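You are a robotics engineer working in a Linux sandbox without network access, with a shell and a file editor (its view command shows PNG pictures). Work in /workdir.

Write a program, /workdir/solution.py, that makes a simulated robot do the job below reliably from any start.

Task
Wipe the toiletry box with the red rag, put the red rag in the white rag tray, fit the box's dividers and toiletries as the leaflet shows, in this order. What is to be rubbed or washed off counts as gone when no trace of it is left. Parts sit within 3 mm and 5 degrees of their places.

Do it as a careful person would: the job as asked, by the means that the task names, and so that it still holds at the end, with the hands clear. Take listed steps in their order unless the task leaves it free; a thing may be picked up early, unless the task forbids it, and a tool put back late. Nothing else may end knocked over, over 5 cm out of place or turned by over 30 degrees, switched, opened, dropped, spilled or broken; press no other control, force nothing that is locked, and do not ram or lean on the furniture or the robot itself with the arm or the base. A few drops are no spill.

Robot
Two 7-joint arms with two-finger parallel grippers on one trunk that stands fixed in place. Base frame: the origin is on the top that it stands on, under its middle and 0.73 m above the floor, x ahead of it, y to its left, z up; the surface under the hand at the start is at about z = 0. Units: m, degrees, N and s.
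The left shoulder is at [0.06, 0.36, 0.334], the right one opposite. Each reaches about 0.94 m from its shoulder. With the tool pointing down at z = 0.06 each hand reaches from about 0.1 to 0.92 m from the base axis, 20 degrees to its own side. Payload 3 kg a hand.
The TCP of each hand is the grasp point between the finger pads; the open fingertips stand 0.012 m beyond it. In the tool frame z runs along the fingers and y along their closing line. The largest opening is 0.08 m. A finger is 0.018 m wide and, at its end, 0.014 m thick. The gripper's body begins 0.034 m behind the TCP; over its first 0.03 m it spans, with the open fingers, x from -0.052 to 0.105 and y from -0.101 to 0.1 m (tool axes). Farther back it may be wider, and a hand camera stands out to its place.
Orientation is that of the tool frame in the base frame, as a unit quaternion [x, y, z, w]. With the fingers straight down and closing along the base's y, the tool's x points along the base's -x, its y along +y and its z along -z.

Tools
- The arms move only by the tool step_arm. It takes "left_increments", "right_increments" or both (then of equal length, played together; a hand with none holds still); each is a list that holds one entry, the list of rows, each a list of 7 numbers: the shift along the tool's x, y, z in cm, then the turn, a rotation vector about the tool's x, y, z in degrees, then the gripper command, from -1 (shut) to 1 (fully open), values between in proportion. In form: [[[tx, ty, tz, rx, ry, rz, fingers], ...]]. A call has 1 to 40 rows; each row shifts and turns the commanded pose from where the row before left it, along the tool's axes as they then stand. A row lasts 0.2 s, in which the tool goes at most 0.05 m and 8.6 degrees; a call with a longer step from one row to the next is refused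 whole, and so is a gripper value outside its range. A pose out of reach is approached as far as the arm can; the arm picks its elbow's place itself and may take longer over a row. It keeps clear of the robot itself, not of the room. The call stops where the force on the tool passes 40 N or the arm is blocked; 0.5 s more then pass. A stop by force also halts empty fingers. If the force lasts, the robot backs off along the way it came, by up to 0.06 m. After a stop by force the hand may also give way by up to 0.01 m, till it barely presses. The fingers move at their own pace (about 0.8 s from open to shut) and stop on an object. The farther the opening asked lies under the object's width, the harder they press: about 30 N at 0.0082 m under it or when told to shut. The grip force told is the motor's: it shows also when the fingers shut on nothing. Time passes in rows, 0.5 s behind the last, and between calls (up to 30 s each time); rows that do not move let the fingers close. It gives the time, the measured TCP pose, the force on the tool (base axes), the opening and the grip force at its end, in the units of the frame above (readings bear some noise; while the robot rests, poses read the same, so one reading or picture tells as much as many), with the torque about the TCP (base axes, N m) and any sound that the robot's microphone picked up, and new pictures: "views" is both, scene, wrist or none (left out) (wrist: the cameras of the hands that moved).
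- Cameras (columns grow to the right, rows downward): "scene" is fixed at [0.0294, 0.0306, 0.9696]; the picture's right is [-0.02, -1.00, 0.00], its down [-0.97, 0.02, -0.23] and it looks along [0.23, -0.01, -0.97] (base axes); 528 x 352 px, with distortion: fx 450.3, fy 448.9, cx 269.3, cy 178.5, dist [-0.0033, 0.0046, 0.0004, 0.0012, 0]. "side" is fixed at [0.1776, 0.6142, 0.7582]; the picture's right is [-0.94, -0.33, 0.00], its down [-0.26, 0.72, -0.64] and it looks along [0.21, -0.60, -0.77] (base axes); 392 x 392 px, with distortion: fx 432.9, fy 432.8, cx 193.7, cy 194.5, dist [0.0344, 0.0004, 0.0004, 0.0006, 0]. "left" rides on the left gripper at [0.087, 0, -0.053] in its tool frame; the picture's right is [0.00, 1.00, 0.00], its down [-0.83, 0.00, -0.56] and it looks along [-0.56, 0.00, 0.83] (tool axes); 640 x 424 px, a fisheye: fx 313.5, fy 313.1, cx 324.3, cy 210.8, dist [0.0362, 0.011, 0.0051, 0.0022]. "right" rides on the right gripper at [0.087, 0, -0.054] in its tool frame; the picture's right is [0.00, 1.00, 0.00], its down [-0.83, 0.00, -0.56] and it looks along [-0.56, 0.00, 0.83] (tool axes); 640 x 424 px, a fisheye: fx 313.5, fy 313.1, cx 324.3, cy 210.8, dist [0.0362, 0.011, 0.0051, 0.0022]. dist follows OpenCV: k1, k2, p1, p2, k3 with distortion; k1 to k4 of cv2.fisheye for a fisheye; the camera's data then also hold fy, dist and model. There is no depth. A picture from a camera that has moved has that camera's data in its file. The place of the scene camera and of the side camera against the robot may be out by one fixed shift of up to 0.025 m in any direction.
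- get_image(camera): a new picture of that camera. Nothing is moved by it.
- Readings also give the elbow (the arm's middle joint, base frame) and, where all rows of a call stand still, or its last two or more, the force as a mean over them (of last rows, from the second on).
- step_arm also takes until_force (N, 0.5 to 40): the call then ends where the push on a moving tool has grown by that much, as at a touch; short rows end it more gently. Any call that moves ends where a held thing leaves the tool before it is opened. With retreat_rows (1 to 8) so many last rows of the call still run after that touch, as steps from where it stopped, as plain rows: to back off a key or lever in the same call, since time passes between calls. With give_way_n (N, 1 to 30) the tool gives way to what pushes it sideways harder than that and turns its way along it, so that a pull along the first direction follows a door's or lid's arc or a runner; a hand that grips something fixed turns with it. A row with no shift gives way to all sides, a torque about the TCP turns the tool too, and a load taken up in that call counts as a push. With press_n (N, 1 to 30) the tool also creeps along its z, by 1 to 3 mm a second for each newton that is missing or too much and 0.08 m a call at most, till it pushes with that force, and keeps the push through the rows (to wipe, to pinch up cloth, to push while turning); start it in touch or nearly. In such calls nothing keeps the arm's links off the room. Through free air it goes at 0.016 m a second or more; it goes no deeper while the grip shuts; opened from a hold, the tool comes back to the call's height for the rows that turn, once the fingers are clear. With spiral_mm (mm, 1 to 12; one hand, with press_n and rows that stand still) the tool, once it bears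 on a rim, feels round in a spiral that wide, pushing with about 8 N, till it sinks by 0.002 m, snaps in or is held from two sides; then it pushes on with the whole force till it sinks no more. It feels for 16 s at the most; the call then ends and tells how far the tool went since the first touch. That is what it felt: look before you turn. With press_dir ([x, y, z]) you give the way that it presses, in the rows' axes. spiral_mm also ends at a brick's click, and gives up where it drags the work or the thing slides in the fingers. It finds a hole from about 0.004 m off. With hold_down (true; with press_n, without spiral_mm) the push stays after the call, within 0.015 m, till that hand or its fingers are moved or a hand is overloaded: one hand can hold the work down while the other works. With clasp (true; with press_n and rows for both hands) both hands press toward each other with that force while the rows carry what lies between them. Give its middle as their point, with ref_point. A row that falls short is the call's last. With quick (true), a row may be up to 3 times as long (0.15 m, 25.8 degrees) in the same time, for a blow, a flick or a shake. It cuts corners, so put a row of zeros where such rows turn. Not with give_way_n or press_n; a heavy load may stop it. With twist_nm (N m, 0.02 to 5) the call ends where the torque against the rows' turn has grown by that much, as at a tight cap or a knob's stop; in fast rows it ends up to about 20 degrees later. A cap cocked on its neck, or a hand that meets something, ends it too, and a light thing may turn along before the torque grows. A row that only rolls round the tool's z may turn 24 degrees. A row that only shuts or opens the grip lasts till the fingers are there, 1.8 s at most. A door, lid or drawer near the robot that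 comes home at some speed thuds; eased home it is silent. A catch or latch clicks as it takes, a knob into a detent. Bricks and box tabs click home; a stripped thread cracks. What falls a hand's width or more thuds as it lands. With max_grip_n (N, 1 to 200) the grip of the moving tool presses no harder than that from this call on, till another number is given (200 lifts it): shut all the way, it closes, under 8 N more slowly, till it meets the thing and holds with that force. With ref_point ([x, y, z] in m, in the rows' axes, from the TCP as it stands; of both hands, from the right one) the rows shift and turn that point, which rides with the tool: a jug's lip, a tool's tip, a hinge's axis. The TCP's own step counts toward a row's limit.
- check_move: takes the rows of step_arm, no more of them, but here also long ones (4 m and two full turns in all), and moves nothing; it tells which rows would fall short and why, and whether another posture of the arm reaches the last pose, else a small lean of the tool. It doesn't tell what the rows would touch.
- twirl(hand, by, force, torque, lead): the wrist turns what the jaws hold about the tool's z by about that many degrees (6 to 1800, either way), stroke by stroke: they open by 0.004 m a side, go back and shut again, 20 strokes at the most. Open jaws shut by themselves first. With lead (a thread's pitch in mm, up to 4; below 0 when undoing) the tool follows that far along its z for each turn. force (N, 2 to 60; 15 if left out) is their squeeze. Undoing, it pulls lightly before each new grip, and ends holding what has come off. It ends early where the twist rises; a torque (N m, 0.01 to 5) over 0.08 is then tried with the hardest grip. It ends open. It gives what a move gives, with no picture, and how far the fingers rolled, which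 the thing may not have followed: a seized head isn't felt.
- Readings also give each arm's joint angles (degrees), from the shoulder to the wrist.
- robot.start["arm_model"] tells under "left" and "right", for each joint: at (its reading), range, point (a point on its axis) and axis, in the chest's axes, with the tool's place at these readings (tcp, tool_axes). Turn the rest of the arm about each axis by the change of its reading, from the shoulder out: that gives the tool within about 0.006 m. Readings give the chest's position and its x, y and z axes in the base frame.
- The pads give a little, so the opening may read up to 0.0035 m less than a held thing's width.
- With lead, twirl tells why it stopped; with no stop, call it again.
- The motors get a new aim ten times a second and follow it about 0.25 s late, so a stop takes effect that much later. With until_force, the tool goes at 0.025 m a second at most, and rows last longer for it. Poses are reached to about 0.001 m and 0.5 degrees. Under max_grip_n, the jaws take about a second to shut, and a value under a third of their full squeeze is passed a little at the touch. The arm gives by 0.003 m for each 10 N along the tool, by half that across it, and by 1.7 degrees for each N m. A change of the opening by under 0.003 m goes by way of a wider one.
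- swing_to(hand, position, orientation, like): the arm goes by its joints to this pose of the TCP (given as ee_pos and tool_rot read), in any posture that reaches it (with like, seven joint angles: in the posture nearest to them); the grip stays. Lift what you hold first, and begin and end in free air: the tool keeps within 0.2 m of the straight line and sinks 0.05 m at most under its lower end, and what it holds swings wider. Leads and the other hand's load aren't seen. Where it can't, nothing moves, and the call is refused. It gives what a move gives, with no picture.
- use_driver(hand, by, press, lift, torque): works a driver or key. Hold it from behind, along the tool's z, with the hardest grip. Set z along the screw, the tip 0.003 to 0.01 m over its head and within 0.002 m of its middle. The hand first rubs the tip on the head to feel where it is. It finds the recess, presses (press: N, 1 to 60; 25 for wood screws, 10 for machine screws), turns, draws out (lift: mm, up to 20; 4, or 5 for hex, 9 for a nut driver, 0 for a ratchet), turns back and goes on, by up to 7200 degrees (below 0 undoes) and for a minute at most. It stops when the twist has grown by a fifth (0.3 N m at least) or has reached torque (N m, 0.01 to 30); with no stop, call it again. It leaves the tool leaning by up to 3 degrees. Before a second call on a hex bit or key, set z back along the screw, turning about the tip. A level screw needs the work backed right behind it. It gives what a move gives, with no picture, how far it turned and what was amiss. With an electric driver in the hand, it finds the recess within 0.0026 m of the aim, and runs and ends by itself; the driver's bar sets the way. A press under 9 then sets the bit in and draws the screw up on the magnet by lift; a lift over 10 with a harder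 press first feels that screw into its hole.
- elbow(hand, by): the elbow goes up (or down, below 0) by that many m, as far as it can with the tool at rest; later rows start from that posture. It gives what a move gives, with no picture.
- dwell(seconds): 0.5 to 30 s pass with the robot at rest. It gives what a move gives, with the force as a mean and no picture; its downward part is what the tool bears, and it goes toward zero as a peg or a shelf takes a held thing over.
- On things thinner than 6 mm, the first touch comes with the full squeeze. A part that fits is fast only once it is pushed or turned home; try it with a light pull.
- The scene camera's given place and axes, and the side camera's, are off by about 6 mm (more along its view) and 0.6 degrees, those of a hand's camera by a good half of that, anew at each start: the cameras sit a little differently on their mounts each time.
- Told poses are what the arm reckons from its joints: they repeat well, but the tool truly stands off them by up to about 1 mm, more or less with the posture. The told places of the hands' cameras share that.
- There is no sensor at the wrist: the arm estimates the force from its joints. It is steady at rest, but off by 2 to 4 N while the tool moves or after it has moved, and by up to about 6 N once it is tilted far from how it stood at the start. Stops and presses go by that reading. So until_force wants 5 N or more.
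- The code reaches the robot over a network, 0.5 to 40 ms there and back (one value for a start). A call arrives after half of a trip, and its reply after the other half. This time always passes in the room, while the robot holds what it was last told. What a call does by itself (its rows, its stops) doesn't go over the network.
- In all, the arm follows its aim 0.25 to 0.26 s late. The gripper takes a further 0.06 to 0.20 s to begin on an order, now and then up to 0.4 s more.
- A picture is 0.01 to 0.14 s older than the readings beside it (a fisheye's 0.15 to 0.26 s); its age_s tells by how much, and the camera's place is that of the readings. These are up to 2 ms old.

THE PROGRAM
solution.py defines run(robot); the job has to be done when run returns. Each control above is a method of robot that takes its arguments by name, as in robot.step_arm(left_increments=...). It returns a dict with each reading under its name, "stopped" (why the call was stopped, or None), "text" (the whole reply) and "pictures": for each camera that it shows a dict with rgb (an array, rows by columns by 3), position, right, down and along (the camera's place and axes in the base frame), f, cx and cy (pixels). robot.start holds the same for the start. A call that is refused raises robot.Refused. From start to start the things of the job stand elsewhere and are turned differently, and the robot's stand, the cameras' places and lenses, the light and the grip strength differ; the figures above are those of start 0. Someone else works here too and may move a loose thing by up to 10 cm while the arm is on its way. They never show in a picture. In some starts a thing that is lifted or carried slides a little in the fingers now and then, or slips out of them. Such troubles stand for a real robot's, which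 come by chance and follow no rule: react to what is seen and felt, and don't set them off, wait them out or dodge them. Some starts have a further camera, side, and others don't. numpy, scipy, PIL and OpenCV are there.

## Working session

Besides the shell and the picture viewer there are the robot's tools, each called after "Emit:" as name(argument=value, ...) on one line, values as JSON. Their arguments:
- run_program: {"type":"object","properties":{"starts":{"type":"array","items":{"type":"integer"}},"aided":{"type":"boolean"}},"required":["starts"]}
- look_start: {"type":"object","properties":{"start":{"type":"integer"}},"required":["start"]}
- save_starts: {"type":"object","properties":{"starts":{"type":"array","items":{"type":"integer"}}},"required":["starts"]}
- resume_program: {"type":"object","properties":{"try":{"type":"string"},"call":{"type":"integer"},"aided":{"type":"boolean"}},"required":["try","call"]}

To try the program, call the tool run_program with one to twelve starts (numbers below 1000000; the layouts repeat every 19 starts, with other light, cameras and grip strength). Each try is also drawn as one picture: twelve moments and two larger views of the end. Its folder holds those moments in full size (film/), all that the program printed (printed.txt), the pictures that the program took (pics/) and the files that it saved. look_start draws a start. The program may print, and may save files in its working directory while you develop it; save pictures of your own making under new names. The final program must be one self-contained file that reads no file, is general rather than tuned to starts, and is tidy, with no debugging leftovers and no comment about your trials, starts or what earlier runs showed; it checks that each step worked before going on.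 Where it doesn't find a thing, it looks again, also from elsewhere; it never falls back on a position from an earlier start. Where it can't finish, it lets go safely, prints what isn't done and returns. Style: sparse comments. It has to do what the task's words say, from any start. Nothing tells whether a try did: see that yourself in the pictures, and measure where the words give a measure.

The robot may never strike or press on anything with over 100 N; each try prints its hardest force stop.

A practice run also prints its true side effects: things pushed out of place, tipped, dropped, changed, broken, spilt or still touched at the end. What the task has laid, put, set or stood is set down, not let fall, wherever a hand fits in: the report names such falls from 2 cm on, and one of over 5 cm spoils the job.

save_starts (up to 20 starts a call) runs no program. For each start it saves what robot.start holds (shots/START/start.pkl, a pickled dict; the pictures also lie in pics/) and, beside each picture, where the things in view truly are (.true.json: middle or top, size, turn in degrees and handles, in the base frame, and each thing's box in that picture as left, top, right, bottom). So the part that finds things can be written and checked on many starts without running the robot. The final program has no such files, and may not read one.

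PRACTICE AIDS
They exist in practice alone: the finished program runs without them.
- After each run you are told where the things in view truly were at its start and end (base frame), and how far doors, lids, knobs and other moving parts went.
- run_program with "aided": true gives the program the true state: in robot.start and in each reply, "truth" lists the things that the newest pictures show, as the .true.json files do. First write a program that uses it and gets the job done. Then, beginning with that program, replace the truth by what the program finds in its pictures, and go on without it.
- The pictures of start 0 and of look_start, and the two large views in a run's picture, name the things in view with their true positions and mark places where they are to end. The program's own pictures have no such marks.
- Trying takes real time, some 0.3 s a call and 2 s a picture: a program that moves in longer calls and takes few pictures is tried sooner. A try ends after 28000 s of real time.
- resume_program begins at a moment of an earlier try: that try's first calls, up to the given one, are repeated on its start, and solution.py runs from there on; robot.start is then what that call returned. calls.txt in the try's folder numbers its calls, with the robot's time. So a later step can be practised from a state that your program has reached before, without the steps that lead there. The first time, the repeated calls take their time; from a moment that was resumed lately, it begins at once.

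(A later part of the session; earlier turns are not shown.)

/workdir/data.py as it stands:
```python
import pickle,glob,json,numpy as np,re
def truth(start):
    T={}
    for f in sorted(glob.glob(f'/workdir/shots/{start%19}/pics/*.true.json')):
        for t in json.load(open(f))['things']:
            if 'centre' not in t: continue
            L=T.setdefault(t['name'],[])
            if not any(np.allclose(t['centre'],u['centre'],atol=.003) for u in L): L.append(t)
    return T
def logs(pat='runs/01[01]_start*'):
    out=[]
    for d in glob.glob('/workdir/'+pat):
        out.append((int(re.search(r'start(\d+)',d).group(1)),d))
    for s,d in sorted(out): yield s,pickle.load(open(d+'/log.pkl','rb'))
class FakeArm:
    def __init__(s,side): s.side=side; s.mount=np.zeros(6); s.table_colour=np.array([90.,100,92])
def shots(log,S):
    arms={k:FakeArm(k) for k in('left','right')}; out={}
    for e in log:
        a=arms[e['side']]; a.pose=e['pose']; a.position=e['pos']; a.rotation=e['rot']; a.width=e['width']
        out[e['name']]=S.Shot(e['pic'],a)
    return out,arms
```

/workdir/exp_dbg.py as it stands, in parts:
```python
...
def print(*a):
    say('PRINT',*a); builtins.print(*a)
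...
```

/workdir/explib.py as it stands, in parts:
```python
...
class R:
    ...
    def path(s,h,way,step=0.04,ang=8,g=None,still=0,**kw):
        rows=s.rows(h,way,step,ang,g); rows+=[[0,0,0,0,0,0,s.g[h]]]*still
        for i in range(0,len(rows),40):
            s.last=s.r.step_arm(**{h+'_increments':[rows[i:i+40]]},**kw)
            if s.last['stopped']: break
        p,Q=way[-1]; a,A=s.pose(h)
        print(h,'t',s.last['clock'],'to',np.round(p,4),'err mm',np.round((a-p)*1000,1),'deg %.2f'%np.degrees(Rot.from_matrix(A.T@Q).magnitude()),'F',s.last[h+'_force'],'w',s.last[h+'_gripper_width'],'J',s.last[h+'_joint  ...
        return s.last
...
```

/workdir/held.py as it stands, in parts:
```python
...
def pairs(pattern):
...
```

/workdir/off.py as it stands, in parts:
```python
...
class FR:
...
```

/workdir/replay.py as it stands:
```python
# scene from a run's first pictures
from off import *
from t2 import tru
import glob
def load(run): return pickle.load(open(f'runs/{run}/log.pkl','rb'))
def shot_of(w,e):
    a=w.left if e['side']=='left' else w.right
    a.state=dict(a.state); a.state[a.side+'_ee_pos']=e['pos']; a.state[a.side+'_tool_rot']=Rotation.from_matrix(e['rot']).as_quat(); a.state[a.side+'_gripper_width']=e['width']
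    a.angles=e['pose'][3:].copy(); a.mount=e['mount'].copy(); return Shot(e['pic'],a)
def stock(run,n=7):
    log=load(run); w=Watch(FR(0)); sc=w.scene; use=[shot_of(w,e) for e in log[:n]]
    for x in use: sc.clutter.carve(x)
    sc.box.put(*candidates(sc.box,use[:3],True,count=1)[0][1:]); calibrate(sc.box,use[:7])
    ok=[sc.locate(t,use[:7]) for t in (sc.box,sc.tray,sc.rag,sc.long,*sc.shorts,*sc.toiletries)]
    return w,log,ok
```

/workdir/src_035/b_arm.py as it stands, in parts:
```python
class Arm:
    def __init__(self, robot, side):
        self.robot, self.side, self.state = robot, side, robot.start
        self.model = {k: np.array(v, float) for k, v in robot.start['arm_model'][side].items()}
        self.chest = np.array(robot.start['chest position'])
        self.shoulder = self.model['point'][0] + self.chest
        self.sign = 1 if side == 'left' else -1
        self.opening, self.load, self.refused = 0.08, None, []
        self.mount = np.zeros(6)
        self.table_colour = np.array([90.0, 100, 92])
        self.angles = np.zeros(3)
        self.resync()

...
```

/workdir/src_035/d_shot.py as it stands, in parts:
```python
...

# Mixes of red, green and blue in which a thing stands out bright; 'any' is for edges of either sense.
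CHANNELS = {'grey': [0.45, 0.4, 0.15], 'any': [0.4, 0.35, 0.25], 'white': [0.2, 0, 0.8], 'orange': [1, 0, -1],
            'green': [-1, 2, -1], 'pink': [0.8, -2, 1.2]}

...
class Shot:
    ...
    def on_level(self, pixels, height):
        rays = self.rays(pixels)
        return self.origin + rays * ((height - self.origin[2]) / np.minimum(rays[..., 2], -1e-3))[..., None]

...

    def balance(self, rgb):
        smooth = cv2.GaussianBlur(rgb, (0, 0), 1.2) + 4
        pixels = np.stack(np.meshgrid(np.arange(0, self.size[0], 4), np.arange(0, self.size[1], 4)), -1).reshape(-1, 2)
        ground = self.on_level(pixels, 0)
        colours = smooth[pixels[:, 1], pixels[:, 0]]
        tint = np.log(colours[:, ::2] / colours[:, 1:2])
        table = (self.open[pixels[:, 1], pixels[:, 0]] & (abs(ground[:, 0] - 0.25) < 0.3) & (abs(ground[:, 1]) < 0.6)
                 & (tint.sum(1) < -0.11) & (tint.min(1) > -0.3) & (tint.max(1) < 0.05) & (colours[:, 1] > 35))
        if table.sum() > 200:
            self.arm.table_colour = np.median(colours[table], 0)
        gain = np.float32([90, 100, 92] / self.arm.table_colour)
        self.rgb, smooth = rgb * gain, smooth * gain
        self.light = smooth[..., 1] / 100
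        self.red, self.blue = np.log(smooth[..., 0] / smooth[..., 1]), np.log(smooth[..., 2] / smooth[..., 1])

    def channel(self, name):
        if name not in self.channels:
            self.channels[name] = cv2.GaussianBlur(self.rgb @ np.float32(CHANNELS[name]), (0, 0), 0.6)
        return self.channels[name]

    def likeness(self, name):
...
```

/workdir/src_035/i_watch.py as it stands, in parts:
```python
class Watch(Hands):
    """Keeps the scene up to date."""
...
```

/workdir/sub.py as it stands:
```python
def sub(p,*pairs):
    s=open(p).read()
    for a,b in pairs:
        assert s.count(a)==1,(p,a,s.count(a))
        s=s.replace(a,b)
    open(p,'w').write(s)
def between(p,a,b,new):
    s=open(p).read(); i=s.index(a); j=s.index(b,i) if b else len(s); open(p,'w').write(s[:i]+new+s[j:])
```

```bash
cd /workdir && cat off.py && cat t2.py | head -40 && ls runs | tr '\n' ' ' && ls shots | tr '\n' ' ' && du -sh runs
```

```text
# offline: scene from the logs, planner checks
import os,sys; os.system('cat src/*.py > t_sol.py')
from data import *
import t_sol as S, time
from t_sol import *
np.set_printoptions(suppress=True,linewidth=220,precision=3)
class FR:
    class Refused(Exception): pass
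    def __init__(s,k): s.start=pickle.load(open(f'shots/{k}/start.pkl','rb'))
def build(s,log):
    w=Watch(FR(s)); sh,arms=shots(log,S); sc=w.scene
    use=[sh[k] for k in 's0 s1 s2 box0 box1 lbox0 lbox1'.split()]
    for x in use: sc.clutter.carve(x)
    sc.box.put(*candidates(sc.box,use[:3],True,count=1)[0][1:]); calibrate(sc.box,use)
    ok=[sc.locate(t,use) for t in (sc.box,sc.tray,sc.rag,sc.long,*sc.shorts,*sc.toiletries)]
    return w,ok
def cmap(sc):
    h=(sc.clutter.shape()*np.arange(1,30)).max(2).astype(float)
    im=cv2.applyColorMap(np.uint8(h*8.5),cv2.COLORMAP_JET); im[h==0]=0
    im=cv2.resize(im,None,fx=3,fy=3,interpolation=cv2.INTER_NEAREST)
    for t in sc.solids():
        for p in t.world(t.surface):
            i,j=((p[:2]-[-.1,-.75])/.01*3+1).astype(int); im[i,j]=255
    for p in sc.rag.cells[::5]:
        i,j=((p[:2]-[-.1,-.75])/.01*3+1).astype(int); im[i,j]=(255,0,255)
    return im[::-1,::-1]
if __name__=='__main__':
    from dbg import sheet
    ims=[];W={}
    for s,log in logs():
        t=time.time(); w,ok=build(s,log); print(s,all(ok) or ok,round(time.time()-t,1)); ims.append(cmap(w.scene)); W[s]=w.scene
    pickle.dump(W,open('v/scenes.pkl','wb')); sheet(ims,3)
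from off import *
import glob
class A: pass
def shot_of(e,arms):
    a=arms.setdefault(e['side'],A()); a.side=e['side']; a.pose=e['pose']; a.position=e['pos']; a.rotation=e['rot']; a.width=e['width']; a.mount=e['mount']
    if not hasattr(a,'table_colour'): a.table_colour=np.array([90.,100,92])
    return Shot(e['pic'],a)
def tru(e,name):
    return [t for t in e['truth'] if (t['name'] in name or name in t['name']) and 'centre' in t]
if __name__=='__main__':
  for s in (1,8,2,5):
    log=pickle.load(open(f'runs/019_start{s}/log.pkl','rb')); arms={}
    tr=open(f'runs/019_start{s}/trace.txt').read().split('\n')
    k=[i for i,l in enumerate(tr) if 'is_stowed' in l][0]
    ns=[int(l.split()[2]) for l in tr[:k] if ' snap ' in l][-9:]
    for n in ns:
        e=log[n]; sh=shot_of(e,arms); sc=Scene(); t=tru(e,'white rag tray')
        if not t: continue
        ok=sc.locate(sc.tray,[sh]); c=candidates(Tray('x'),[sh],True)
        out=[s,n,e['tag'],ok,[round(float(x[0]),2) for x in c]]
        if ok:
            out+=[((sc.tray.position-t[0]['centre'])[:2]*1e3).round(1),round(wrap(sc.tray.yaw-t[0]['yaw'],180),1),round(sc.refine(sc.tray,[sh]),2)]
            if sc.rag.find([sh]): out+=[(sc.rag.position*1e3).round(),len(sc.rag.cells),(abs(sc.tray.local(sc.rag.cells)[:, :2]) < [0.088, 0.068]).all(1).mean().round(2)]
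        print(*out)
002_start0 003_start0 004_start0 005_start0 006_start0 007_start0 008_start0 009_start0 010_start1 010_start2 010_start3 011_start10 011_start11 011_start13 011_start14 011_start16 011_start17 011_start18 011_start4 011_start5 011_start6 011_start8 011_start9 012_start1 013_start0 013_start12 013_start5 013_start7 014_start5 015_start5 015_start9 016_start1 016_start15 016_start5 016_start9 017_start1 017_start5 018_start1 018_start5 018_start9 019_start1 019_start2 019_start3 019_start4 019_start5 019_start8 020_start19 020_start20 020_start21 020_start22 020_start23 020_start24 020_start25 020_start26 020_start27 020_start28 020_start29 020_start30 021_start19 021_start2 021_start22 021_start23 021_start24 021_start25 021_start27 021_start29 021_start30 021_start35 021_start4 021_start5 022_start1 022_start10 022_start12 022_start13 022_start14 022_start15 022_start8 022_start9 023_start36 023_start37 023_start38 023_start39 023_start41 023_start44 023_start45 023_start47 023_start50 023_start51 023_start52 023_start53 024_start44 025_start1 025_start10 025_start13 025_start16 025_start17 025_start2 025_start3 025_start5 025_start6 025_start8 026_start13 027_start0 028_start1 028_start10 028_start13 028_start16 028_start17 028_start18 028_start2 028_start3 028_start5 028_start6 028_start8 028_start9 029_start1 029_start10 029_start13 029_start16 029_start17 029_start18 029_start2 029_start3 029_start5 029_start6 029_start8 029_start9 030_start6 031_start25 031_start44 031_start6 032_start54 032_start55 032_start56 032_start57 032_start58 032_start59 032_start60 032_start61 032_start62 032_start63 032_start64 032_start65 033_start6 033_start63 034_start101 034_start66 034_start67 034_start68 034_start69 034_start70 034_start71 034_start72 034_start73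 034_start74 034_start75 034_start82 035_start76 035_start77 035_start78 035_start79 035_start80 035_start81 035_start83 035_start84 035_start87 035_start88 035_start89 035_start90 0 1 10 11 12 13 14 15 16 17 18 2 200 201 202 203 204 205 206 207 208 209 210 211 212 213 214 215 216 217 218 219 3 4 5 6 7 8 9 9.3G	runs
```

```bash
cd /workdir && cat > t57.py <<'EOF'
# first pictures of every logged start -> small cache
import pickle,glob,re,os
seen={}
for d in sorted(glob.glob('runs/0[2-3]*')):
    s=int(d.split('start')[1])
    if os.path.exists(d+'/log.pkl') and int(d[5:8])>=20: seen[s]=d
out={}
for s,d in sorted(seen.items()):
    try: log=pickle.load(open(d+'/log.pkl','rb'))
    except Exception as e: print(d,e); continue
    if len(log)>=7 and log[0]['tag'].startswith('survey'): out[s]=(d,log[:7])
pickle.dump(out,open('v/first.pkl','wb')); print(len(out),list(out))
EOF
time python t57.py
```

```text
77 [1, 2, 3, 4, 5, 6, 8, 9, 10, 12, 13, 14, 15, 16, 17, 18, 19, 20, 21, 22, 23, 24, 25, 26, 27, 28, 29, 30, 35, 36, 37, 38, 39, 41, 44, 45, 47, 50, 51, 52, 53, 54, 55, 56, 57, 58, 59, 60, 61, 62, 63, 64, 65, 66, 67, 68, 69, 70, 71, 72, 73, 74, 75, 76, 77, 78, 79, 80, 81, 82, 83, 84, 87, 88, 89, 90, 101]
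real	0m4.226s
user	0m0.520s
sys	0m2.359s
```

```bash
cd /workdir && cat > t58.py <<'EOF'
from replay import *
F=pickle.load(open('v/first.pkl','rb'))
w=Watch(FR(0))
def mode(sh,rgb):
    smooth = cv2.GaussianBlur(rgb.astype(np.float32), (0, 0), 1.2) + 4
    pixels = np.stack(np.meshgrid(np.arange(0, sh.size[0], 4), np.arange(0, sh.size[1], 4)), -1).reshape(-1, 2)
    ground = sh.on_level(pixels, 0)
    colours = smooth[pixels[:, 1], pixels[:, 0]]
    tint = np.log(colours[:, ::2] / colours[:, 1:2])
    ok=sh.open[pixels[:, 1], pixels[:, 0]] & (abs(ground[:, 0] - 0.25) < 0.3) & (abs(ground[:, 1]) < 0.6)&(colours[:,1]>35)
    H,a,b=np.histogram2d(*tint[ok].T,bins=np.arange(-.6,.6,.01))
    H=ndimage.gaussian_filter(H,2); i,j=np.unravel_index(H.argmax(),H.shape)
    m=np.array([a[i],b[j]])+.005
    sel=ok&(abs(tint-m).max(1)<.05)
    return m,sel.sum()/ok.sum(),np.median(colours[sel],0),(rgb>=254).any(2).mean()
rows=[]
for s,(d,log) in F.items():
    o=[]
    for k in (0,1,2):
        e=log[k]; 
        for a in w.arms: a.table_colour=np.array([90.,100,92])
        sh=shot_of(w,e); m,sh_,c,sat=mode(sh,e['pic']['rgb'])
        t=sh.arm.table_colour; old=np.log(t[::2]/t[1])
        o.append('%5.2f %5.2f (%.2f g%3d sat%.2f d%.2f)'%(*m,sh_,c[1],sat,abs(old-np.log(c[::2]/c[1])).max()))
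        rows.append([s,k,*m,sh_,c[1],sat,abs(old-np.log(c[::2]/c[1])).max()])
    if max(r[-1] for r in rows[-3:])>.015: print(s,*o)
rows=np.array(rows); print(np.percentile(rows[:,2:],[0,5,25,50,75,95,100],axis=0))
EOF
python t58.py
```

```text
80  0.16 -0.20 (0.59 g 98 sat0.00 d0.26)  0.17 -0.21 (0.58 g 88 sat0.00 d0.27) -0.11 -0.09 (0.61 g 97 sat0.00 d0.00)
[[ -0.185  -0.215   0.523  72.059   0.      0.   ]
 [ -0.155  -0.155   0.539  87.077   0.      0.   ]
 [ -0.125  -0.115   0.574  96.186   0.      0.001]
 [ -0.105  -0.085   0.601 104.96    0.      0.002]
 [ -0.075  -0.075   0.618 113.026   0.      0.003]
 [ -0.04   -0.045   0.669 128.62    0.02    0.007]
 [  0.165  -0.025   0.681 142.607   0.068   0.267]]
```

```bash
cd /workdir && cat > t59.py <<'EOF'
import pickle,glob,numpy as np,cv2
from scipy import ndimage
rows=[]
for d in sorted(glob.glob('shots/*'),key=lambda d:int(d.split('/')[1])):
    st=pickle.load(open(d+'/start.pkl','rb')); o=[]
    for cam in ('left','right','scene','side'):
        if cam not in st['pictures']: o.append(' '*30); continue
        rgb=st['pictures'][cam]['rgb'].astype(np.float32)
        sm=cv2.GaussianBlur(rgb,(0,0),1.2)+4
        c=sm[::3,::3].reshape(-1,3); c=c[c[:,1]>35]; t=np.log(c[:,::2]/c[:,1:2])
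        H,a,b=np.histogram2d(*t.T,bins=np.arange(-.6,.6,.01)); H=ndimage.gaussian_filter(H,2); i,j=np.unravel_index(H.argmax(),H.shape)
        m=np.array([a[i],b[j]])+.005
        tt=np.log(sm[...,::2]/sm[...,1:2]); sel=(abs(tt-m).max(2)<.05)&(sm[...,1]>35)
        g=rgb[...,1]; n=1.48*np.median(abs(g-cv2.medianBlur(g,5))[sel]+0)
        n=np.std(np.clip((g-cv2.GaussianBlur(g,(0,0),1.5))[sel],-8,8))
        g1=cv2.GaussianBlur(g,(0,0),.6); g2=cv2.GaussianBlur(g,(0,0),2)
        e1=np.hypot(*np.gradient(g1)); e2=np.hypot(*np.gradient(g2)); k=e1>np.percentile(e1,99)
        o.append('%5.2f %5.2f g%3d n%.1f s%.2f |'%(*m,np.median(g[sel]),n,np.median(e1[k]/e2[k])))
    print(d[6:].rjust(3),*o)
EOF
python t59.py
```

```text
  0  0.07 -0.04 g 76 n2.9 s2.52 |  0.05 -0.05 g123 n4.3 s2.44 | -0.11 -0.08 g 88 n2.4 s2.40 | -0.12 -0.07 g 89 n2.4 s3.02 |
  1 -0.02  0.03 g 72 n2.4 s2.05 | -0.06  0.06 g 82 n1.9 s2.09 | -0.14 -0.04 g 88 n2.3 s2.84 | -0.00  0.02 g116 n4.1 s2.74 |
  2 -0.01  0.03 g 80 n2.6 s2.23 |  0.05 -0.03 g140 n4.0 s1.70 |  0.01  0.01 g149 n3.6 s2.69 | -0.01  0.03 g 96 n3.8 s2.66 |
  3  0.11 -0.11 g110 n3.1 s2.56 |  0.05 -0.07 g166 n4.2 s3.31 | -0.03 -0.17 g110 n2.5 s2.50 | -0.03 -0.18 g113 n2.6 s2.52 |
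  4  0.05 -0.04 g 90 n2.6 s2.03 |  0.05 -0.00 g 88 n2.3 s1.85 | -0.11 -0.07 g 92 n2.4 s2.52 | -0.07 -0.10 g 98 n2.0 s2.44 |
  5  0.04  0.03 g 84 n2.2 s1.98 |  0.03 -0.01 g126 n3.9 s2.58 | -0.10 -0.04 g 91 n2.1 s2.28 |  0.02 -0.05 g142 n4.3 s2.71 |
  6  0.04 -0.01 g 96 n2.3 s2.07 |  0.10 -0.08 g158 n4.1 s2.59 |  0.01  0.02 g151 n3.3 s2.36 | -0.17 -0.05 g100 n2.1 s2.36 |
  7  0.01  0.01 g100 n3.5 s2.74 |  0.01 -0.02 g138 n3.7 s1.75 | -0.10 -0.08 g103 n2.9 s2.84 | -0.07  0.07 g127 n3.2 s2.62 |
  8  0.05 -0.06 g 99 n3.3 s2.06 |  0.07 -0.08 g138 n4.0 s2.62 |  0.03 -0.03 g172 n3.5 s2.80 | -0.08 -0.13 g 93 n2.0 s2.39 |
  9  0.03  0.02 g 96 n2.7 s2.33 |  0.02 -0.02 g151 n4.0 s2.28 | -0.15 -0.02 g 95 n2.3 s2.40 | -0.13 -0.05 g 96 n2.3 s2.94 |
 10  0.02  0.01 g 79 n3.0 s2.27 |  0.05 -0.02 g143 n3.7 s2.22 | -0.00  0.04 g187 n3.6 s2.70 | -0.07 -0.07 g 96 n2.1 s2.26 |
 11  0.01 -0.00 g 82 n2.4 s2.35 |  0.07 -0.03 g162 n4.4 s2.45 |  0.02 -0.02 g103 n3.3 s2.46 | -0.10 -0.09 g111 n2.5 s2.98 |
 12  0.03 -0.01 g 67 n2.6 s2.11 |  0.10 -0.10 g133 n4.1 s3.05 |  0.01  0.01 g161 n3.9 s2.64 | -0.12 -0.07 g 97 n3.2 s2.60 |
 13  0.05 -0.00 g 83 n2.7 s2.64 |  0.02 -0.02 g145 n4.1 s2.39 |  0.01  0.01 g151 n3.3 s3.12 | -0.14 -0.06 g103 n2.1 s2.41 |
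 14  0.02 -0.03 g123 n3.6 s2.30 |  0.03 -0.02 g119 n3.7 s2.37 |  0.02 -0.00 g153 n3.5 s2.65 | -0.13 -0.04 g 90 n3.0 s2.97 |
 15  0.01  0.02 g 94 n3.1 s2.24 | -0.02 -0.03 g155 n4.1 s2.25 | -0.17 -0.03 g111 n2.5 s2.36 | -0.07 -0.06 g112 n2.7 s3.12 |
 16 -0.06  0.02 g 90 n2.8 s2.71 |  0.01 -0.02 g150 n3.8 s1.79 |  0.04 -0.01 g197 n3.6 s2.38 |  0.08 -0.07 g141 n4.3 s3.22 |
 17  0.04 -0.06 g 76 n2.5 s2.84 |  0.06 -0.06 g144 n4.1 s2.89 |  0.01  0.02 g158 n3.2 s2.19 | -0.08 -0.11 g116 n2.8 s2.85 |
 18  0.02 -0.00 g 94 n2.7 s2.21 |  0.06 -0.00 g100 n2.5 s2.08 |  0.03 -0.01 g189 n3.6 s2.35 | -0.15 -0.03 g123 n2.6 s2.67 |
200 -0.11 -0.07 g 89 n1.9 s1.94 |  0.06 -0.06 g135 n3.6 s1.83 | -0.12 -0.05 g100 n2.7 s2.55 | -0.09 -0.10 g 85 n2.8 s2.16 |
201  0.04 -0.04 g102 n3.4 s2.44 |  0.09 -0.07 g151 n4.1 s2.00 |  0.02 -0.00 g188 n4.0 s2.62 |  0.04 -0.04 g116 n3.9 s2.68 |
202 -0.00 -0.02 g 89 n2.8 s2.51 |  0.06 -0.06 g136 n4.4 s2.94 | -0.07 -0.10 g 94 n2.7 s2.87 | -0.08 -0.11 g113 n2.5 s2.78 |
203  0.01  0.02 g 75 n2.1 s2.33 |  0.02 -0.03 g120 n3.8 s2.38 |  0.04 -0.04 g 89 n3.7 s2.83 |  0.01  0.03 g166 n3.7 s2.47 |
204 -0.02 -0.01 g 90 n2.9 s2.03 |  0.03 -0.05 g152 n4.2 s2.78 | -0.09 -0.11 g 93 n2.2 s2.51 | -0.05 -0.13 g107 n2.9 s3.29 |
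205  0.09 -0.11 g104 n3.3 s2.57 | -0.08 -0.10 g 94 n1.8 s2.55 |  0.06 -0.04 g168 n3.4 s2.69 |  0.03 -0.02 g159 n3.0 s2.43 |
206  0.03 -0.02 g 85 n3.3 s2.69 | -0.08 -0.10 g102 n1.9 s2.73 |  0.06 -0.02 g153 n3.5 s2.50 |  0.03 -0.00 g193 n3.3 s2.62 |
207 -0.15 -0.06 g 79 n1.1 s1.80 | -0.06  0.01 g128 n3.7 s2.35 |  0.03 -0.02 g158 n3.5 s2.83 |  0.02 -0.05 g100 n3.7 s2.92 |
208  0.04 -0.04 g 91 n3.0 s2.10 |  0.09 -0.09 g144 n3.6 s2.37 | -0.09 -0.11 g 98 n2.3 s2.20 |  0.08 -0.08 g119 n3.9 s2.61 |
209 -0.01  0.02 g 80 n2.9 s2.13 | -0.00  0.02 g 88 n3.1 s2.98 |  0.01 -0.00 g147 n3.5 s2.39 |  0.01  0.02 g161 n3.7 s2.36 |
210  0.01 -0.03 g113 n3.1 s2.30 |  0.02 -0.02 g 96 n2.3 s1.82 |  0.04 -0.02 g142 n3.7 s2.34 | -0.01 -0.04 g129 n4.2 s2.69 |
211  0.05 -0.06 g131 n2.9 s1.82 |  0.08 -0.10 g 97 n2.7 s1.90 |  0.02 -0.00 g197 n3.7 s2.46 |  0.03 -0.03 g155 n4.5 s2.43 |
212  0.06 -0.06 g122 n3.0 s2.33 |  0.07 -0.09 g164 n3.6 s2.42 | -0.11 -0.10 g115 n2.6 s2.44 |  0.09 -0.07 g124 n3.9 s3.11 |
213  0.05 -0.03 g 84 n2.6 s2.15 |  0.09 -0.10 g102 n3.5 s2.44 | -0.01 -0.00 g161 n3.4 s2.47 | -0.08 -0.11 g106 n2.4 s2.53 |
214  0.05 -0.01 g 80 n2.5 s2.19 |  0.06 -0.04 g162 n4.0 s2.18 |  0.07 -0.03 g184 n3.3 s2.63 | -0.09 -0.06 g115 n2.3 s2.43 |
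215  0.04 -0.00 g 81 n2.8 s2.48 |  0.05 -0.04 g136 n2.9 s2.10 | -0.01 -0.00 g156 n3.8 s2.41 | -0.08 -0.09 g 96 n2.8 s2.55 |
216  0.04 -0.02 g 83 n2.5 s2.28 |  0.07 -0.05 g125 n3.9 s2.54 |  0.05 -0.00 g159 n3.5 s2.71 | -0.14 -0.13 g 87 n2.8 s3.20 |
217  0.04 -0.04 g 83 n2.9 s2.21 |  0.04 -0.07 g133 n4.0 s2.58 | -0.00  0.01 g194 n3.5 s2.73 | -0.11 -0.07 g 72 n1.9 s2.46 |
218  0.10 -0.07 g 89 n2.9 s2.53 |  0.06 -0.04 g 88 n3.0 s3.35 |  0.01 -0.02 g134 n3.6 s2.58 |  0.10 -0.07 g130 n3.8 s2.68 |
219  0.05  0.01 g 83 n2.2 s2.66 | -0.01  0.01 g137 n3.8 s2.28 | -0.01  0.04 g143 n4.0 s2.80 | -0.12 -0.03 g 89 n2.1 s2.48 |
```

```bash
cd /workdir && cat > t60.py <<'EOF'
import pickle,glob,numpy as np,cv2
F=pickle.load(open('v/first.pkl','rb'))
ims=[]
for s in (80,79,61,4,23,42,81):
    if s not in F: continue
    d,log=F[s]
    ims.append(np.hstack([cv2.resize(log[k]['pic']['rgb'],None,fx=.6,fy=.6,interpolation=cv2.INTER_AREA) for k in (0,1,2,3)]))
cv2.imwrite('v/m.png',np.vstack(ims[:4])[...,::-1])
print(F[80][1][0]['pic'].keys())
EOF
python t60.py; ls runs/035_start80 runs/035_start80/pics | head -30; cat runs/035_start80/printed.txt
```

```text
dict_keys(['position', 'right', 'down', 'along', 'f', 'cx', 'cy', 'fy', 'dist', 'model', 'age_s', 'rgb'])
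runs/035_start80:
calls.txt
film
film.png
log.pkl
pics
printed.txt
solution.py
trace.txt

runs/035_start80/pics:
000_left.json
000_left.png
000_right.json
000_right.png
000_scene.json
000_scene.png
000_side.json
000_side.png
008_right.json
008_right.png
011_right.json
011_right.png
018_left.json
018_left.png
023_left.json
023_left.png
026_left.json
026_left.png
033_right.json
Stopped: the rag tray is not to be found. Not done: look the table over; wipe the box; put the rag in its tray; fit the first short divider; fit the second short divider; fit the long divider; fit the balm pot; fit the lotion bottle; fit the toner bottle; check the balm pot; check the lotion bottle
clock 218, 33 pictures
```

View /workdir/v/m.png

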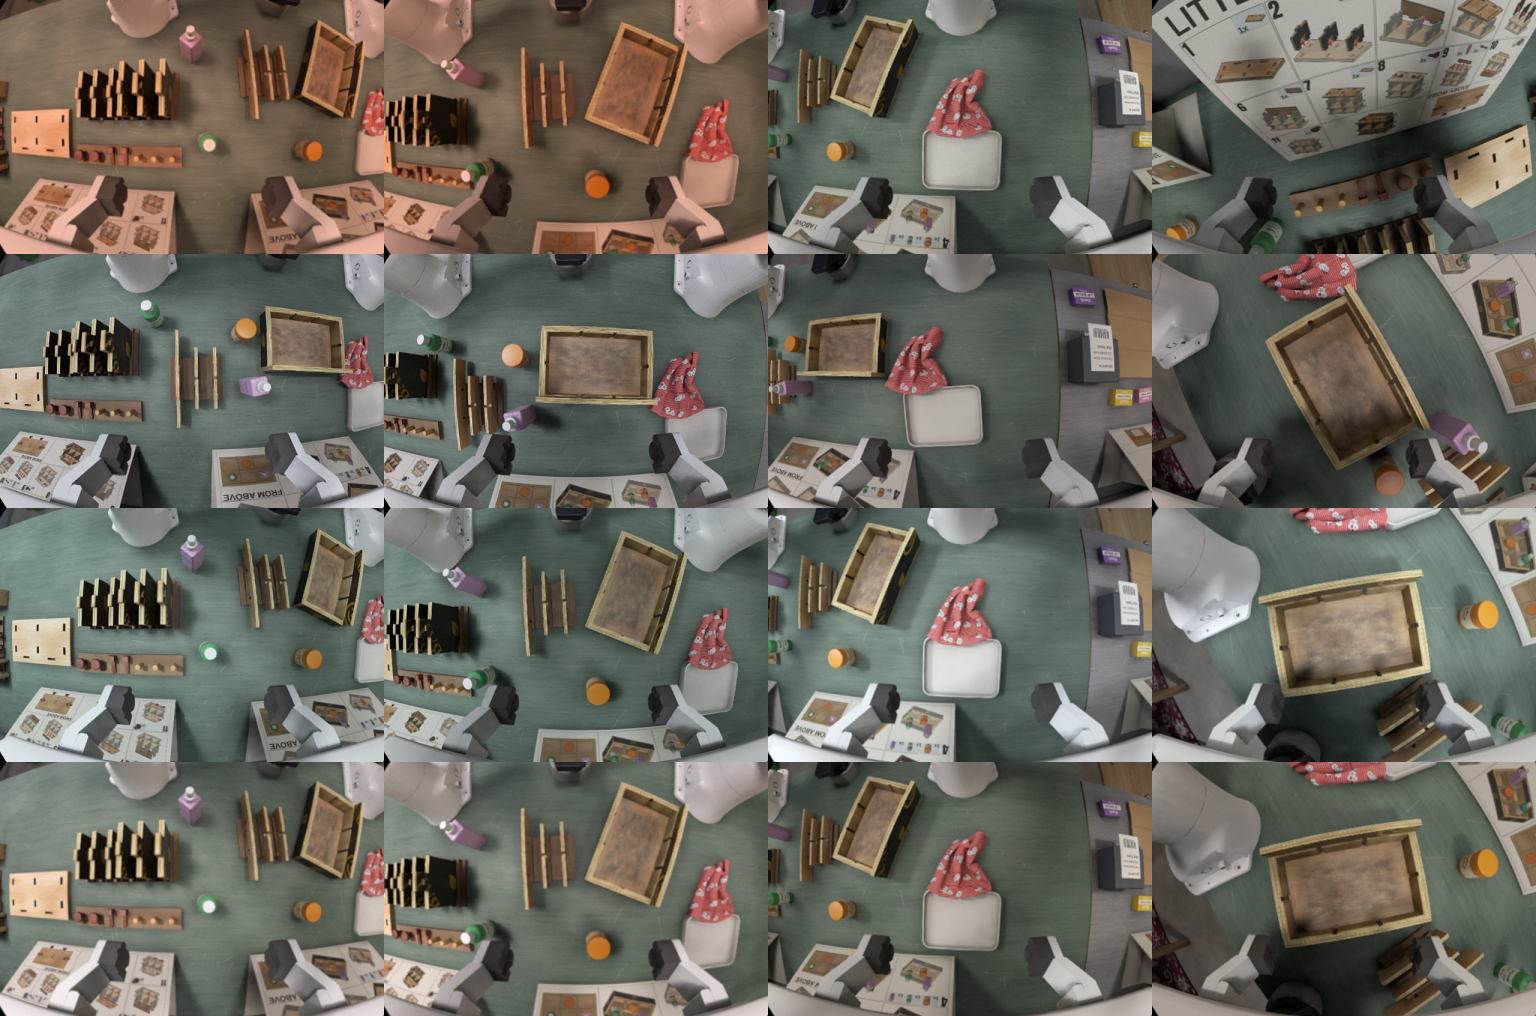

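```bash
cd /workdir && cat > e5.py <<'EOF'
from sub import *
between('src/d_shot.py','    def balance(self, rgb):','    def channel(self, name):','''    def balance(self, rgb):
        arm, smooth = self.arm, cv2.GaussianBlur(rgb, (0, 0), 1.2) + 4
        pixels = np.stack(np.meshgrid(np.arange(0, self.size[0], 4), np.arange(0, self.size[1], 4)), -1)
        ground, colours = self.on_level(pixels, 0), smooth[::4, ::4]
        colours = colours[self.open[::4, ::4] & (abs(ground[..., 0] - 0.25) < 0.3) & (abs(ground[..., 1]) < 0.6)
                          & (colours[..., 1] > 0.35 * arm.table_colour[1])]
        tint = np.log(colours[:, ::2] / colours[:, 1:2])
        if arm.table_tint is None:
            # A camera's first picture is a survey, which the table fills for the most part.
            arm.table_tint = commonest(tint, 0.01)
        tint -= arm.table_tint
        table = (tint.sum(1) < 0.08) & (tint.min(1) > -0.2) & (tint.max(1) < 0.14)
        if table.sum() > 200:
            arm.table_colour = np.median(colours[table], 0)
        gain = np.float32([90, 100, 92] / arm.table_colour)
        self.rgb, smooth = rgb * gain, smooth * gain
        self.light = smooth[..., 1] / 100
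        self.red, self.blue = np.log(smooth[..., 0] / smooth[..., 1]), np.log(smooth[..., 2] / smooth[..., 1])

''')
sub('src/d_shot.py',('''

# Mixes of red''','''

def commonest(pairs, pitch):
    edges = np.arange(-1, 1, pitch)
    counts = ndimage.gaussian_filter(np.histogram2d(*pairs.T, bins=edges)[0], 2)
    return edges[list(np.unravel_index(counts.argmax(), counts.shape))] + pitch / 2


# Mixes of red'''))
sub('src/b_arm.py',("self.table_colour = np.array([90.0, 100, 92])","self.table_tint, self.table_colour = None, np.array([90.0, 100, 92])"))
EOF
cat sub.py; PYTHONPATH=. python e5.py && sed -n 1,15p src/d_shot.py && sed -n 118,145p src/d_shot.py
```

```text
def sub(p,*pairs):
    s=open(p).read()
    for a,b in pairs:
        assert s.count(a)==1,(p,a,s.count(a))
        s=s.replace(a,b)
    open(p,'w').write(s)
def between(p,a,b,new):
    s=open(p).read(); i=s.index(a); j=s.index(b,i) if b else len(s); open(p,'w').write(s[:i]+new+s[j:])

def ramp(value, low, high):
    return np.clip((value - low) / (high - low), 0, 1)


def commonest(pairs, pitch):
    edges = np.arange(-1, 1, pitch)
    counts = ndimage.gaussian_filter(np.histogram2d(*pairs.T, bins=edges)[0], 2)
    return edges[list(np.unravel_index(counts.argmax(), counts.shape))] + pitch / 2


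# Mixes of red, green and blue in which a thing stands out bright; 'any' is for edges of either sense.
CHANNELS = {'grey': [0.45, 0.4, 0.15], 'any': [0.4, 0.35, 0.25], 'white': [0.2, 0, 0.8], 'orange': [1, 0, -1],
            'green': [-1, 2, -1], 'pink': [0.8, -2, 1.2]}

        ground, colours = self.on_level(pixels, 0), smooth[::4, ::4]
        colours = colours[self.open[::4, ::4] & (abs(ground[..., 0] - 0.25) < 0.3) & (abs(ground[..., 1]) < 0.6)
                          & (colours[..., 1] > 0.35 * arm.table_colour[1])]
        tint = np.log(colours[:, ::2] / colours[:, 1:2])
        if arm.table_tint is None:
            # A camera's first picture is a survey, which the table fills for the most part.
            arm.table_tint = commonest(tint, 0.01)
        tint -= arm.table_tint
        table = (tint.sum(1) < 0.08) & (tint.min(1) > -0.2) & (tint.max(1) < 0.14)
        if table.sum() > 200:
            arm.table_colour = np.median(colours[table], 0)
        gain = np.float32([90, 100, 92] / arm.table_colour)
        self.rgb, smooth = rgb * gain, smooth * gain
        self.light = smooth[..., 1] / 100
        self.red, self.blue = np.log(smooth[..., 0] / smooth[..., 1]), np.log(smooth[..., 2] / smooth[..., 1])

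    def channel(self, name):
        if name not in self.channels:
            self.channels[name] = cv2.GaussianBlur(self.rgb @ np.float32(CHANNELS[name]), (0, 0), 0.6)
        return self.channels[name]

    def likeness(self, name):
        return np.float32(LIKENESS[name](self.red, self.blue, self.light))
```

```bash
cd /workdir && PYTHONPATH=. python - <<'EOF'
from sub import *
sub('src/d_shot.py',("(colours[..., 1] > 0.35 * arm.table_colour[1])]","(colours[..., 1] > 35)]"))
EOF
cat src/g_scene.py; cat t52.py
```

```text
class Clutter:
    """How high unknown things can be, given where the bare table has been seen."""
    PITCH, LEVELS = 0.01, 29

    def __init__(self):
        self.grid = Grid([-0.1, -0.75], [0.72, 0.7], self.PITCH).points
        self.heights = (np.arange(self.LEVELS) + 0.3) * self.PITCH
        self.voxels = self.grid[:, :, None] + self.heights[:, None] * Z
        self.solid = np.ones(self.voxels.shape[:3], bool)
        self.solid[self.grid[:, 0, 0] < 0.45, :, 17:] = False
        self.solid[(self.grid[:, :, 0] < 0.155) & (abs(self.grid[:, :, 1]) < 0.5)] = False
        self.field = None

    def carve(self, shot):
        bare = cv2.erode(np.uint8(shot.likeness('table') * shot.open), np.ones((4, 4), np.uint8))
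        self.solid[self.solid] = shot.sample(bare, self.voxels[self.solid]) < 0.5
        self.field = None

    def vacate(self, prisms):
        self.solid[distance(self.grid, prisms) < 0.013] = False
        self.field = None

    def shape(self):
        x = self.grid[:, :, 0]
        ground = ndimage.binary_opening(self.solid[:, :, 0], np.ones((2, 2)))
        standing = np.cumprod(self.solid, 2).astype(bool) & ground[:, :, None]
        # Toward the wall stand leaflets, which are hollow and lean back.
        front = np.where(ground & (x > 0.45), x, 9).min(0)
        leaning = self.solid & (self.heights < (1.8 * (x - front) + 0.035)[:, :, None])
        return np.where((x > 0.45)[:, :, None], leaning, standing)

    def distance(self, points):
        if self.field is None:
            solid = np.pad(self.shape(), ((0, 0), (0, 0), (0, 6)))
            self.field = (ndimage.distance_transform_edt(~solid) - ndimage.distance_transform_edt(solid)
                          + np.where(solid, 0.5, -0.5)) * self.PITCH
        cells = (points - self.voxels[0, 0, 0]) / self.PITCH
        return ndimage.map_coordinates(self.field, np.moveaxis(cells, -1, 0), order=1, mode='nearest')

    def covers(self, points):
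        return self.distance(points * [1, 1, 0] + Z * 0.005) < -0.004


class Rag:
    name, in_holder = 'rag', False
    HANGING = tube(0.07, -0.1, -0.04, 0.03)

    def __init__(self):
        self.position = self.cells = None

    def find(self, shots):
        red = TABLE.view(shots, 'red', 0.024) > 0.35
        red = ndimage.binary_opening(ndimage.binary_fill_holes(ndimage.binary_closing(red, np.ones((6, 6)))),
                                     np.ones((4, 4)))
        labels, count = ndimage.label(red)
        areas = ndimage.sum(red, labels, range(1, count + 1)) * TABLE.pitch ** 2
        if count == 0 or areas.max() < 0.002:
            return False
        mask = labels == areas.argmax() + 1
        self.cells, self.depth = TABLE.points[mask], ndimage.distance_transform_edt(mask)[mask] * TABLE.pitch
        self.position = self.cells.mean(0)
        return True

    def prisms(self):
        return [prism(cell, 0, 0, 0, 0.03, 0.012) for cell in self.cells[::23]]


class Scene:
    def __init__(self):
        self.box, self.tray, self.rag = Box('toiletry box'), Tray('rag tray'), Rag()
        self.long = Divider('long divider', 0.211)
        self.shorts = [Divider('first short divider', 0.131), Divider('second short divider', 0.131)]
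        self.toiletries = [Balm('balm pot'), Lotion('lotion bottle'), Toner('toner bottle')]
        self.parts = [*self.shorts, self.long, *self.toiletries]
        self.clutter, self.dust, self.holder = Clutter(), None, {}
        # Where the fitted parts sit, in the box's frame.
        self.fitted = {}

    def solids(self, *skip):
        return [t for t in (self.box, self.tray, *self.parts) if t.position is not None and t not in skip]

    def gap(self, points, skip=(), table=True):
        prisms = [*FIXTURES, *self.holder.values(), *(p for thing in self.solids(*skip) for p in thing.prisms())]
        gap = np.minimum(distance(points, prisms), self.clutter.distance(points))
        return np.minimum(gap, points[..., 2] + 0.012) if table else gap

    def clearance(self, poses, opening, skip=()):
        points = carried(poses, np.vstack([HAND_BODY, finger_points(opening)]))
        body, fingers = np.split(points[..., 2], [len(HAND_BODY)], 1)
        return np.minimum.reduce([self.gap(points, skip, False).min(1), body.min(1), 6 * fingers.min(1) + 0.009])

    def in_box(self, point):
        return bool((abs(self.box.local(point)[:2]) < [Box.L, Box.W]).all())

    def on_holder(self, part):
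        return distance(part.world(part.middle) * [1, 1, 0], self.holder.values()) < 0

    def in_view(self, thing, shot):
        points = thing.world(thing.surface)
        return shot.sees(points[points[:, 2] > points[:, 2].max() - 0.02]).mean() > 0.9

    def follow_box(self):
        for part, (position, rotation) in self.fitted.items():
            part.position, part.rotation = self.box.world(position), self.box.rotation @ rotation

    def refine(self, thing, shots, error=0.006):
        """Fits the thing from where it is believed to be, and tells how well it fits."""
        nearest = min(np.linalg.norm(shot.origin - thing.position - Z * thing.blocks[-1][1][2]) for shot in shots)
        reaches = np.maximum(np.array([1, 0.6, 0.35, 0, 0]) * min(error * 315 / nearest, 16), [4, 4, 2.5, 1.5, 1.5])
        freedom = spread(0.01, 0.01, 0.0008, yaw=0 if thing.is_round else 10)
        if not thing.upright:
            freedom[5] = 0.15
        elif thing is self.box:
            thing.put(thing.position * [1, 1, 0], thing.yaw)
            freedom = spread(0.01, 0.01, 0.0012, 0.15, 0.15, 10)
        elif isinstance(thing, Divider) and nearest < 0.14:
            freedom[0] = 0
        others = [t for t in self.solids(thing, self.tray) if not (thing in self.fitted and isinstance(t, Divider)
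                                                                   and isinstance(thing, Divider))]
        share, count = fit(thing, shots, freedom, reaches, others, not thing.upright)
        free_ends = isinstance(thing, Divider) and thing.upright and freedom[0] and thing not in self.fitted
        if free_ends and slip_of(thing, shots):
            thing.position = thing.world(X * slip_of(thing, shots))
            share, count = fit(thing, shots, freedom, reaches, others)
        return share * min(1, count / (90 if thing is self.box else 22))

    def confirm(self, thing, shots, good=0.45, error=0.006):
        """Whether the thing still stands where it is believed to; if so, its place is made more exact."""
        before = thing.place
        if self.refine(thing, shots, error) > good and np.linalg.norm(thing.position - before[0]) < error + 0.001:
            return self.found(thing)
        thing.position, thing.rotation = before
        return False

    def locate(self, thing, shots, within=np.inf):
        """Finds a thing that stands on the table, first where it was and then all around."""
        if thing is self.rag:
            return thing.find(shots) and self.found(thing)
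        if not thing.upright:
            return self.confirm(thing, shots)
        if thing.position is not None and self.confirm(thing, shots, 0.62):
            return True
        before = thing.place
        good = 0.55 if isinstance(thing, (Box, Divider)) else 0.5
        taken = [t.footprint if t is self.box else t.prisms()[0] for t in self.solids(thing, self.tray)
                 if type(t) is type(thing) or (t is self.box and thing not in self.toiletries)]
        allowed = distance(TABLE.points, taken) > 0.012
        if before[0] is not None:
            allowed &= np.linalg.norm(TABLE.points - before[0], axis=-1) < within
        ranked = []
        for score, position, yaw in candidates(thing, shots, allowed):
            for start in thing.yaws if isinstance(thing, Toner) else [yaw]:
                thing.put(position + Z * Box.FLOOR * (thing in self.toiletries and self.in_box(position)), start)
                quality = self.refine(thing, shots)
                if quality > good:
                    ranked.append((score + quality, thing.position, thing.rotation))
        thing.position, thing.rotation = max(ranked, key=lambda r: r[0])[1:] if ranked else before
        return bool(ranked) and self.found(thing)

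    def is_free(self, taken, points):
        return ~self.clutter.covers(points) & (distance(points, taken) > 0.008)

    def guesses(self, part, shots, centre, reach):
        """Places where a part may lie or stand, going by what the pictures show besides the known things."""
        shots = [shot.without(self.solids(part, self.tray, *self.toiletries)) for shot in shots]
        # The wood of the box and of the holder would crowd out a part on the open table, so that is searched apart.
        places = [(score, middle - rotation @ part.middle, rotation)
                  for layers, taken in product(part.colours(), ([], [self.box.footprint, *self.holder.values()]))
                  for score, middle, rotation in tumbles(part, layers, shots, centre, reach,
                                                         partial(self.is_free, taken))]
        near = np.linalg.norm(TABLE.points - centre * [1, 1, 0], axis=-1) < reach
        near &= self.is_free([p for other in self.solids(part, self.tray) for p in other.prisms()], TABLE.points)
        for part.foot in (0.02, 0.008, 0.0) if isinstance(part, Divider) else [0.0]:
            places += [(score, position, turn(yaw)) for score, position, yaw in candidates(part, shots, near, 2)]
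        return [place[1:] for place in sorted(places, key=lambda place: -place[0])]

    def could_rest(self, part):
        """Whether there is room for the part where it is believed to be."""
        points = part.world(part.surface)
        taken = [p for other in self.solids(part, self.tray) if other.upright for p in other.prisms()]
        return (-0.006 < points[:, 2].min() < 0.06 and (distance(points, taken) < -0.0015).mean() < 0.2
                and np.median(distance(part.world(part.spine), taken)) > 0.003
                and self.clutter.covers(points).mean() < 0.6)

    def settle(self, part):
        """Lets a part stand straight, or lie flat, if it nearly does and nothing props it up."""
        before, lowest = part.place, part.world(part.surface)[:, 2].min()
        if part.upright:
            part.put(part.world(part.middle) - part.middle - Z * lowest * (lowest < 0.003), part.yaw)
            part.foot = part.position[2]
        elif isinstance(part, Divider) and lowest < 0.006 and abs(part.rotation[2, 1]) > 0.93:
            part.lie_flat()
            if self.gap(part.world(part.surface), [part], table=False).min() < -0.002:
                part.position, part.rotation = before
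        else:
            part.position = part.position - Z * lowest * (lowest < 0.003)

    def locate_fallen(self, part, shots, centre):
        """Finds a part in any attitude, from views that lie apart."""
        before, ranked, others = part.place, [], self.solids(part, self.tray)
        part.in_holder = False
        for (position, rotation), change in product(self.guesses(part, shots, centre, 0.22), part.lookalikes):
            part.position, part.rotation = position + rotation @ (part.middle - change @ part.middle), rotation @ change
            standing = isinstance(part, Divider) and abs(rotation[2, 2]) > 0.999
            freedom = spread(0.01, 0.01, 0.01, *[15 * (not standing)] * 2, 15)
            for reaches in ((4, 4) if standing else (9, 7, 5, 4), (4, 2.5, 1.5, 1.5)):
                share = fit(part, shots, freedom, reaches, others, True)[0]
            quality = share + marked(part, shots, others)
            if share > 0.42 and quality > (0.62 if isinstance(part, Divider) else 0.42) and self.could_rest(part):
                ranked.append((quality, *part.place))
        part.position, part.rotation = max(ranked, key=lambda r: r[0])[1:] if ranked else before
        if ranked:
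            self.settle(part)
        return bool(ranked) and self.found(part)

    def found(self, thing):
        footprint = [thing.footprint] if thing is self.box else thing.prisms()
        if thing.in_holder:
            self.holder[thing] = prism(thing.position, thing.yaw, 0.05, 0.022, 0.02)
        self.clutter.vacate([*footprint, *self.holder.values()])
        if thing is self.box:
            self.follow_box()
        return True

from replay import *
import sys,glob
def one(run,k=0):
    log=load(run); w=Watch(FR(0)); sc=w.scene; box=sc.box
    use=[shot_of(w,e) for e in log[7*k:7*k+7]]
    c=candidates(box,use[:3],True,count=1)[0]
    box.put(*c[1:]); ag=calibrate(box,use)
    print(run,k,'score %.2f'%c[0],c[1][:2],c[2],'->',box.position,round(box.yaw,1),np.round(ag,2),flush=True)
    return w,box,use
if __name__=='__main__':
    if sys.argv[1]=='70':
        for k in range(4): w,box,use=one('034_start70',k)
        w,box,use=one('034_start70',0)
        print(w.left.mount*1e3,w.right.mount*1e3)
        ims=[]
        for s in use[3:]:
            im=cv2.resize(np.uint8(s.rgb.clip(0,255))[:,:,::-1],None,fx=2,fy=2,interpolation=cv2.INTER_CUBIC)
            seen=observe(box,s,1.5,()); e=misfit(box,s,seen)
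            eye=box.local(s.origin)
            for ed in box.edges(eye,True):
                for p in s.project(box.world(ed[0])) if len(ed[0]) else []: cv2.circle(im,tuple(int(v) for v in p*2+.5),1,(0,0,255),-1)
            for p,x in zip(seen[1],e):
                if abs(x)<.8: cv2.circle(im,tuple(int(v) for v in p*2+.5),1,(0,255,0),-1)
            ims.append(im[40:700,250:1050])
        cv2.imwrite('v/m.png',np.vstack([np.hstack(ims[:2]),np.hstack(ims[2:])]))
    else:
        for r in sys.argv[1:]: one(r)
```

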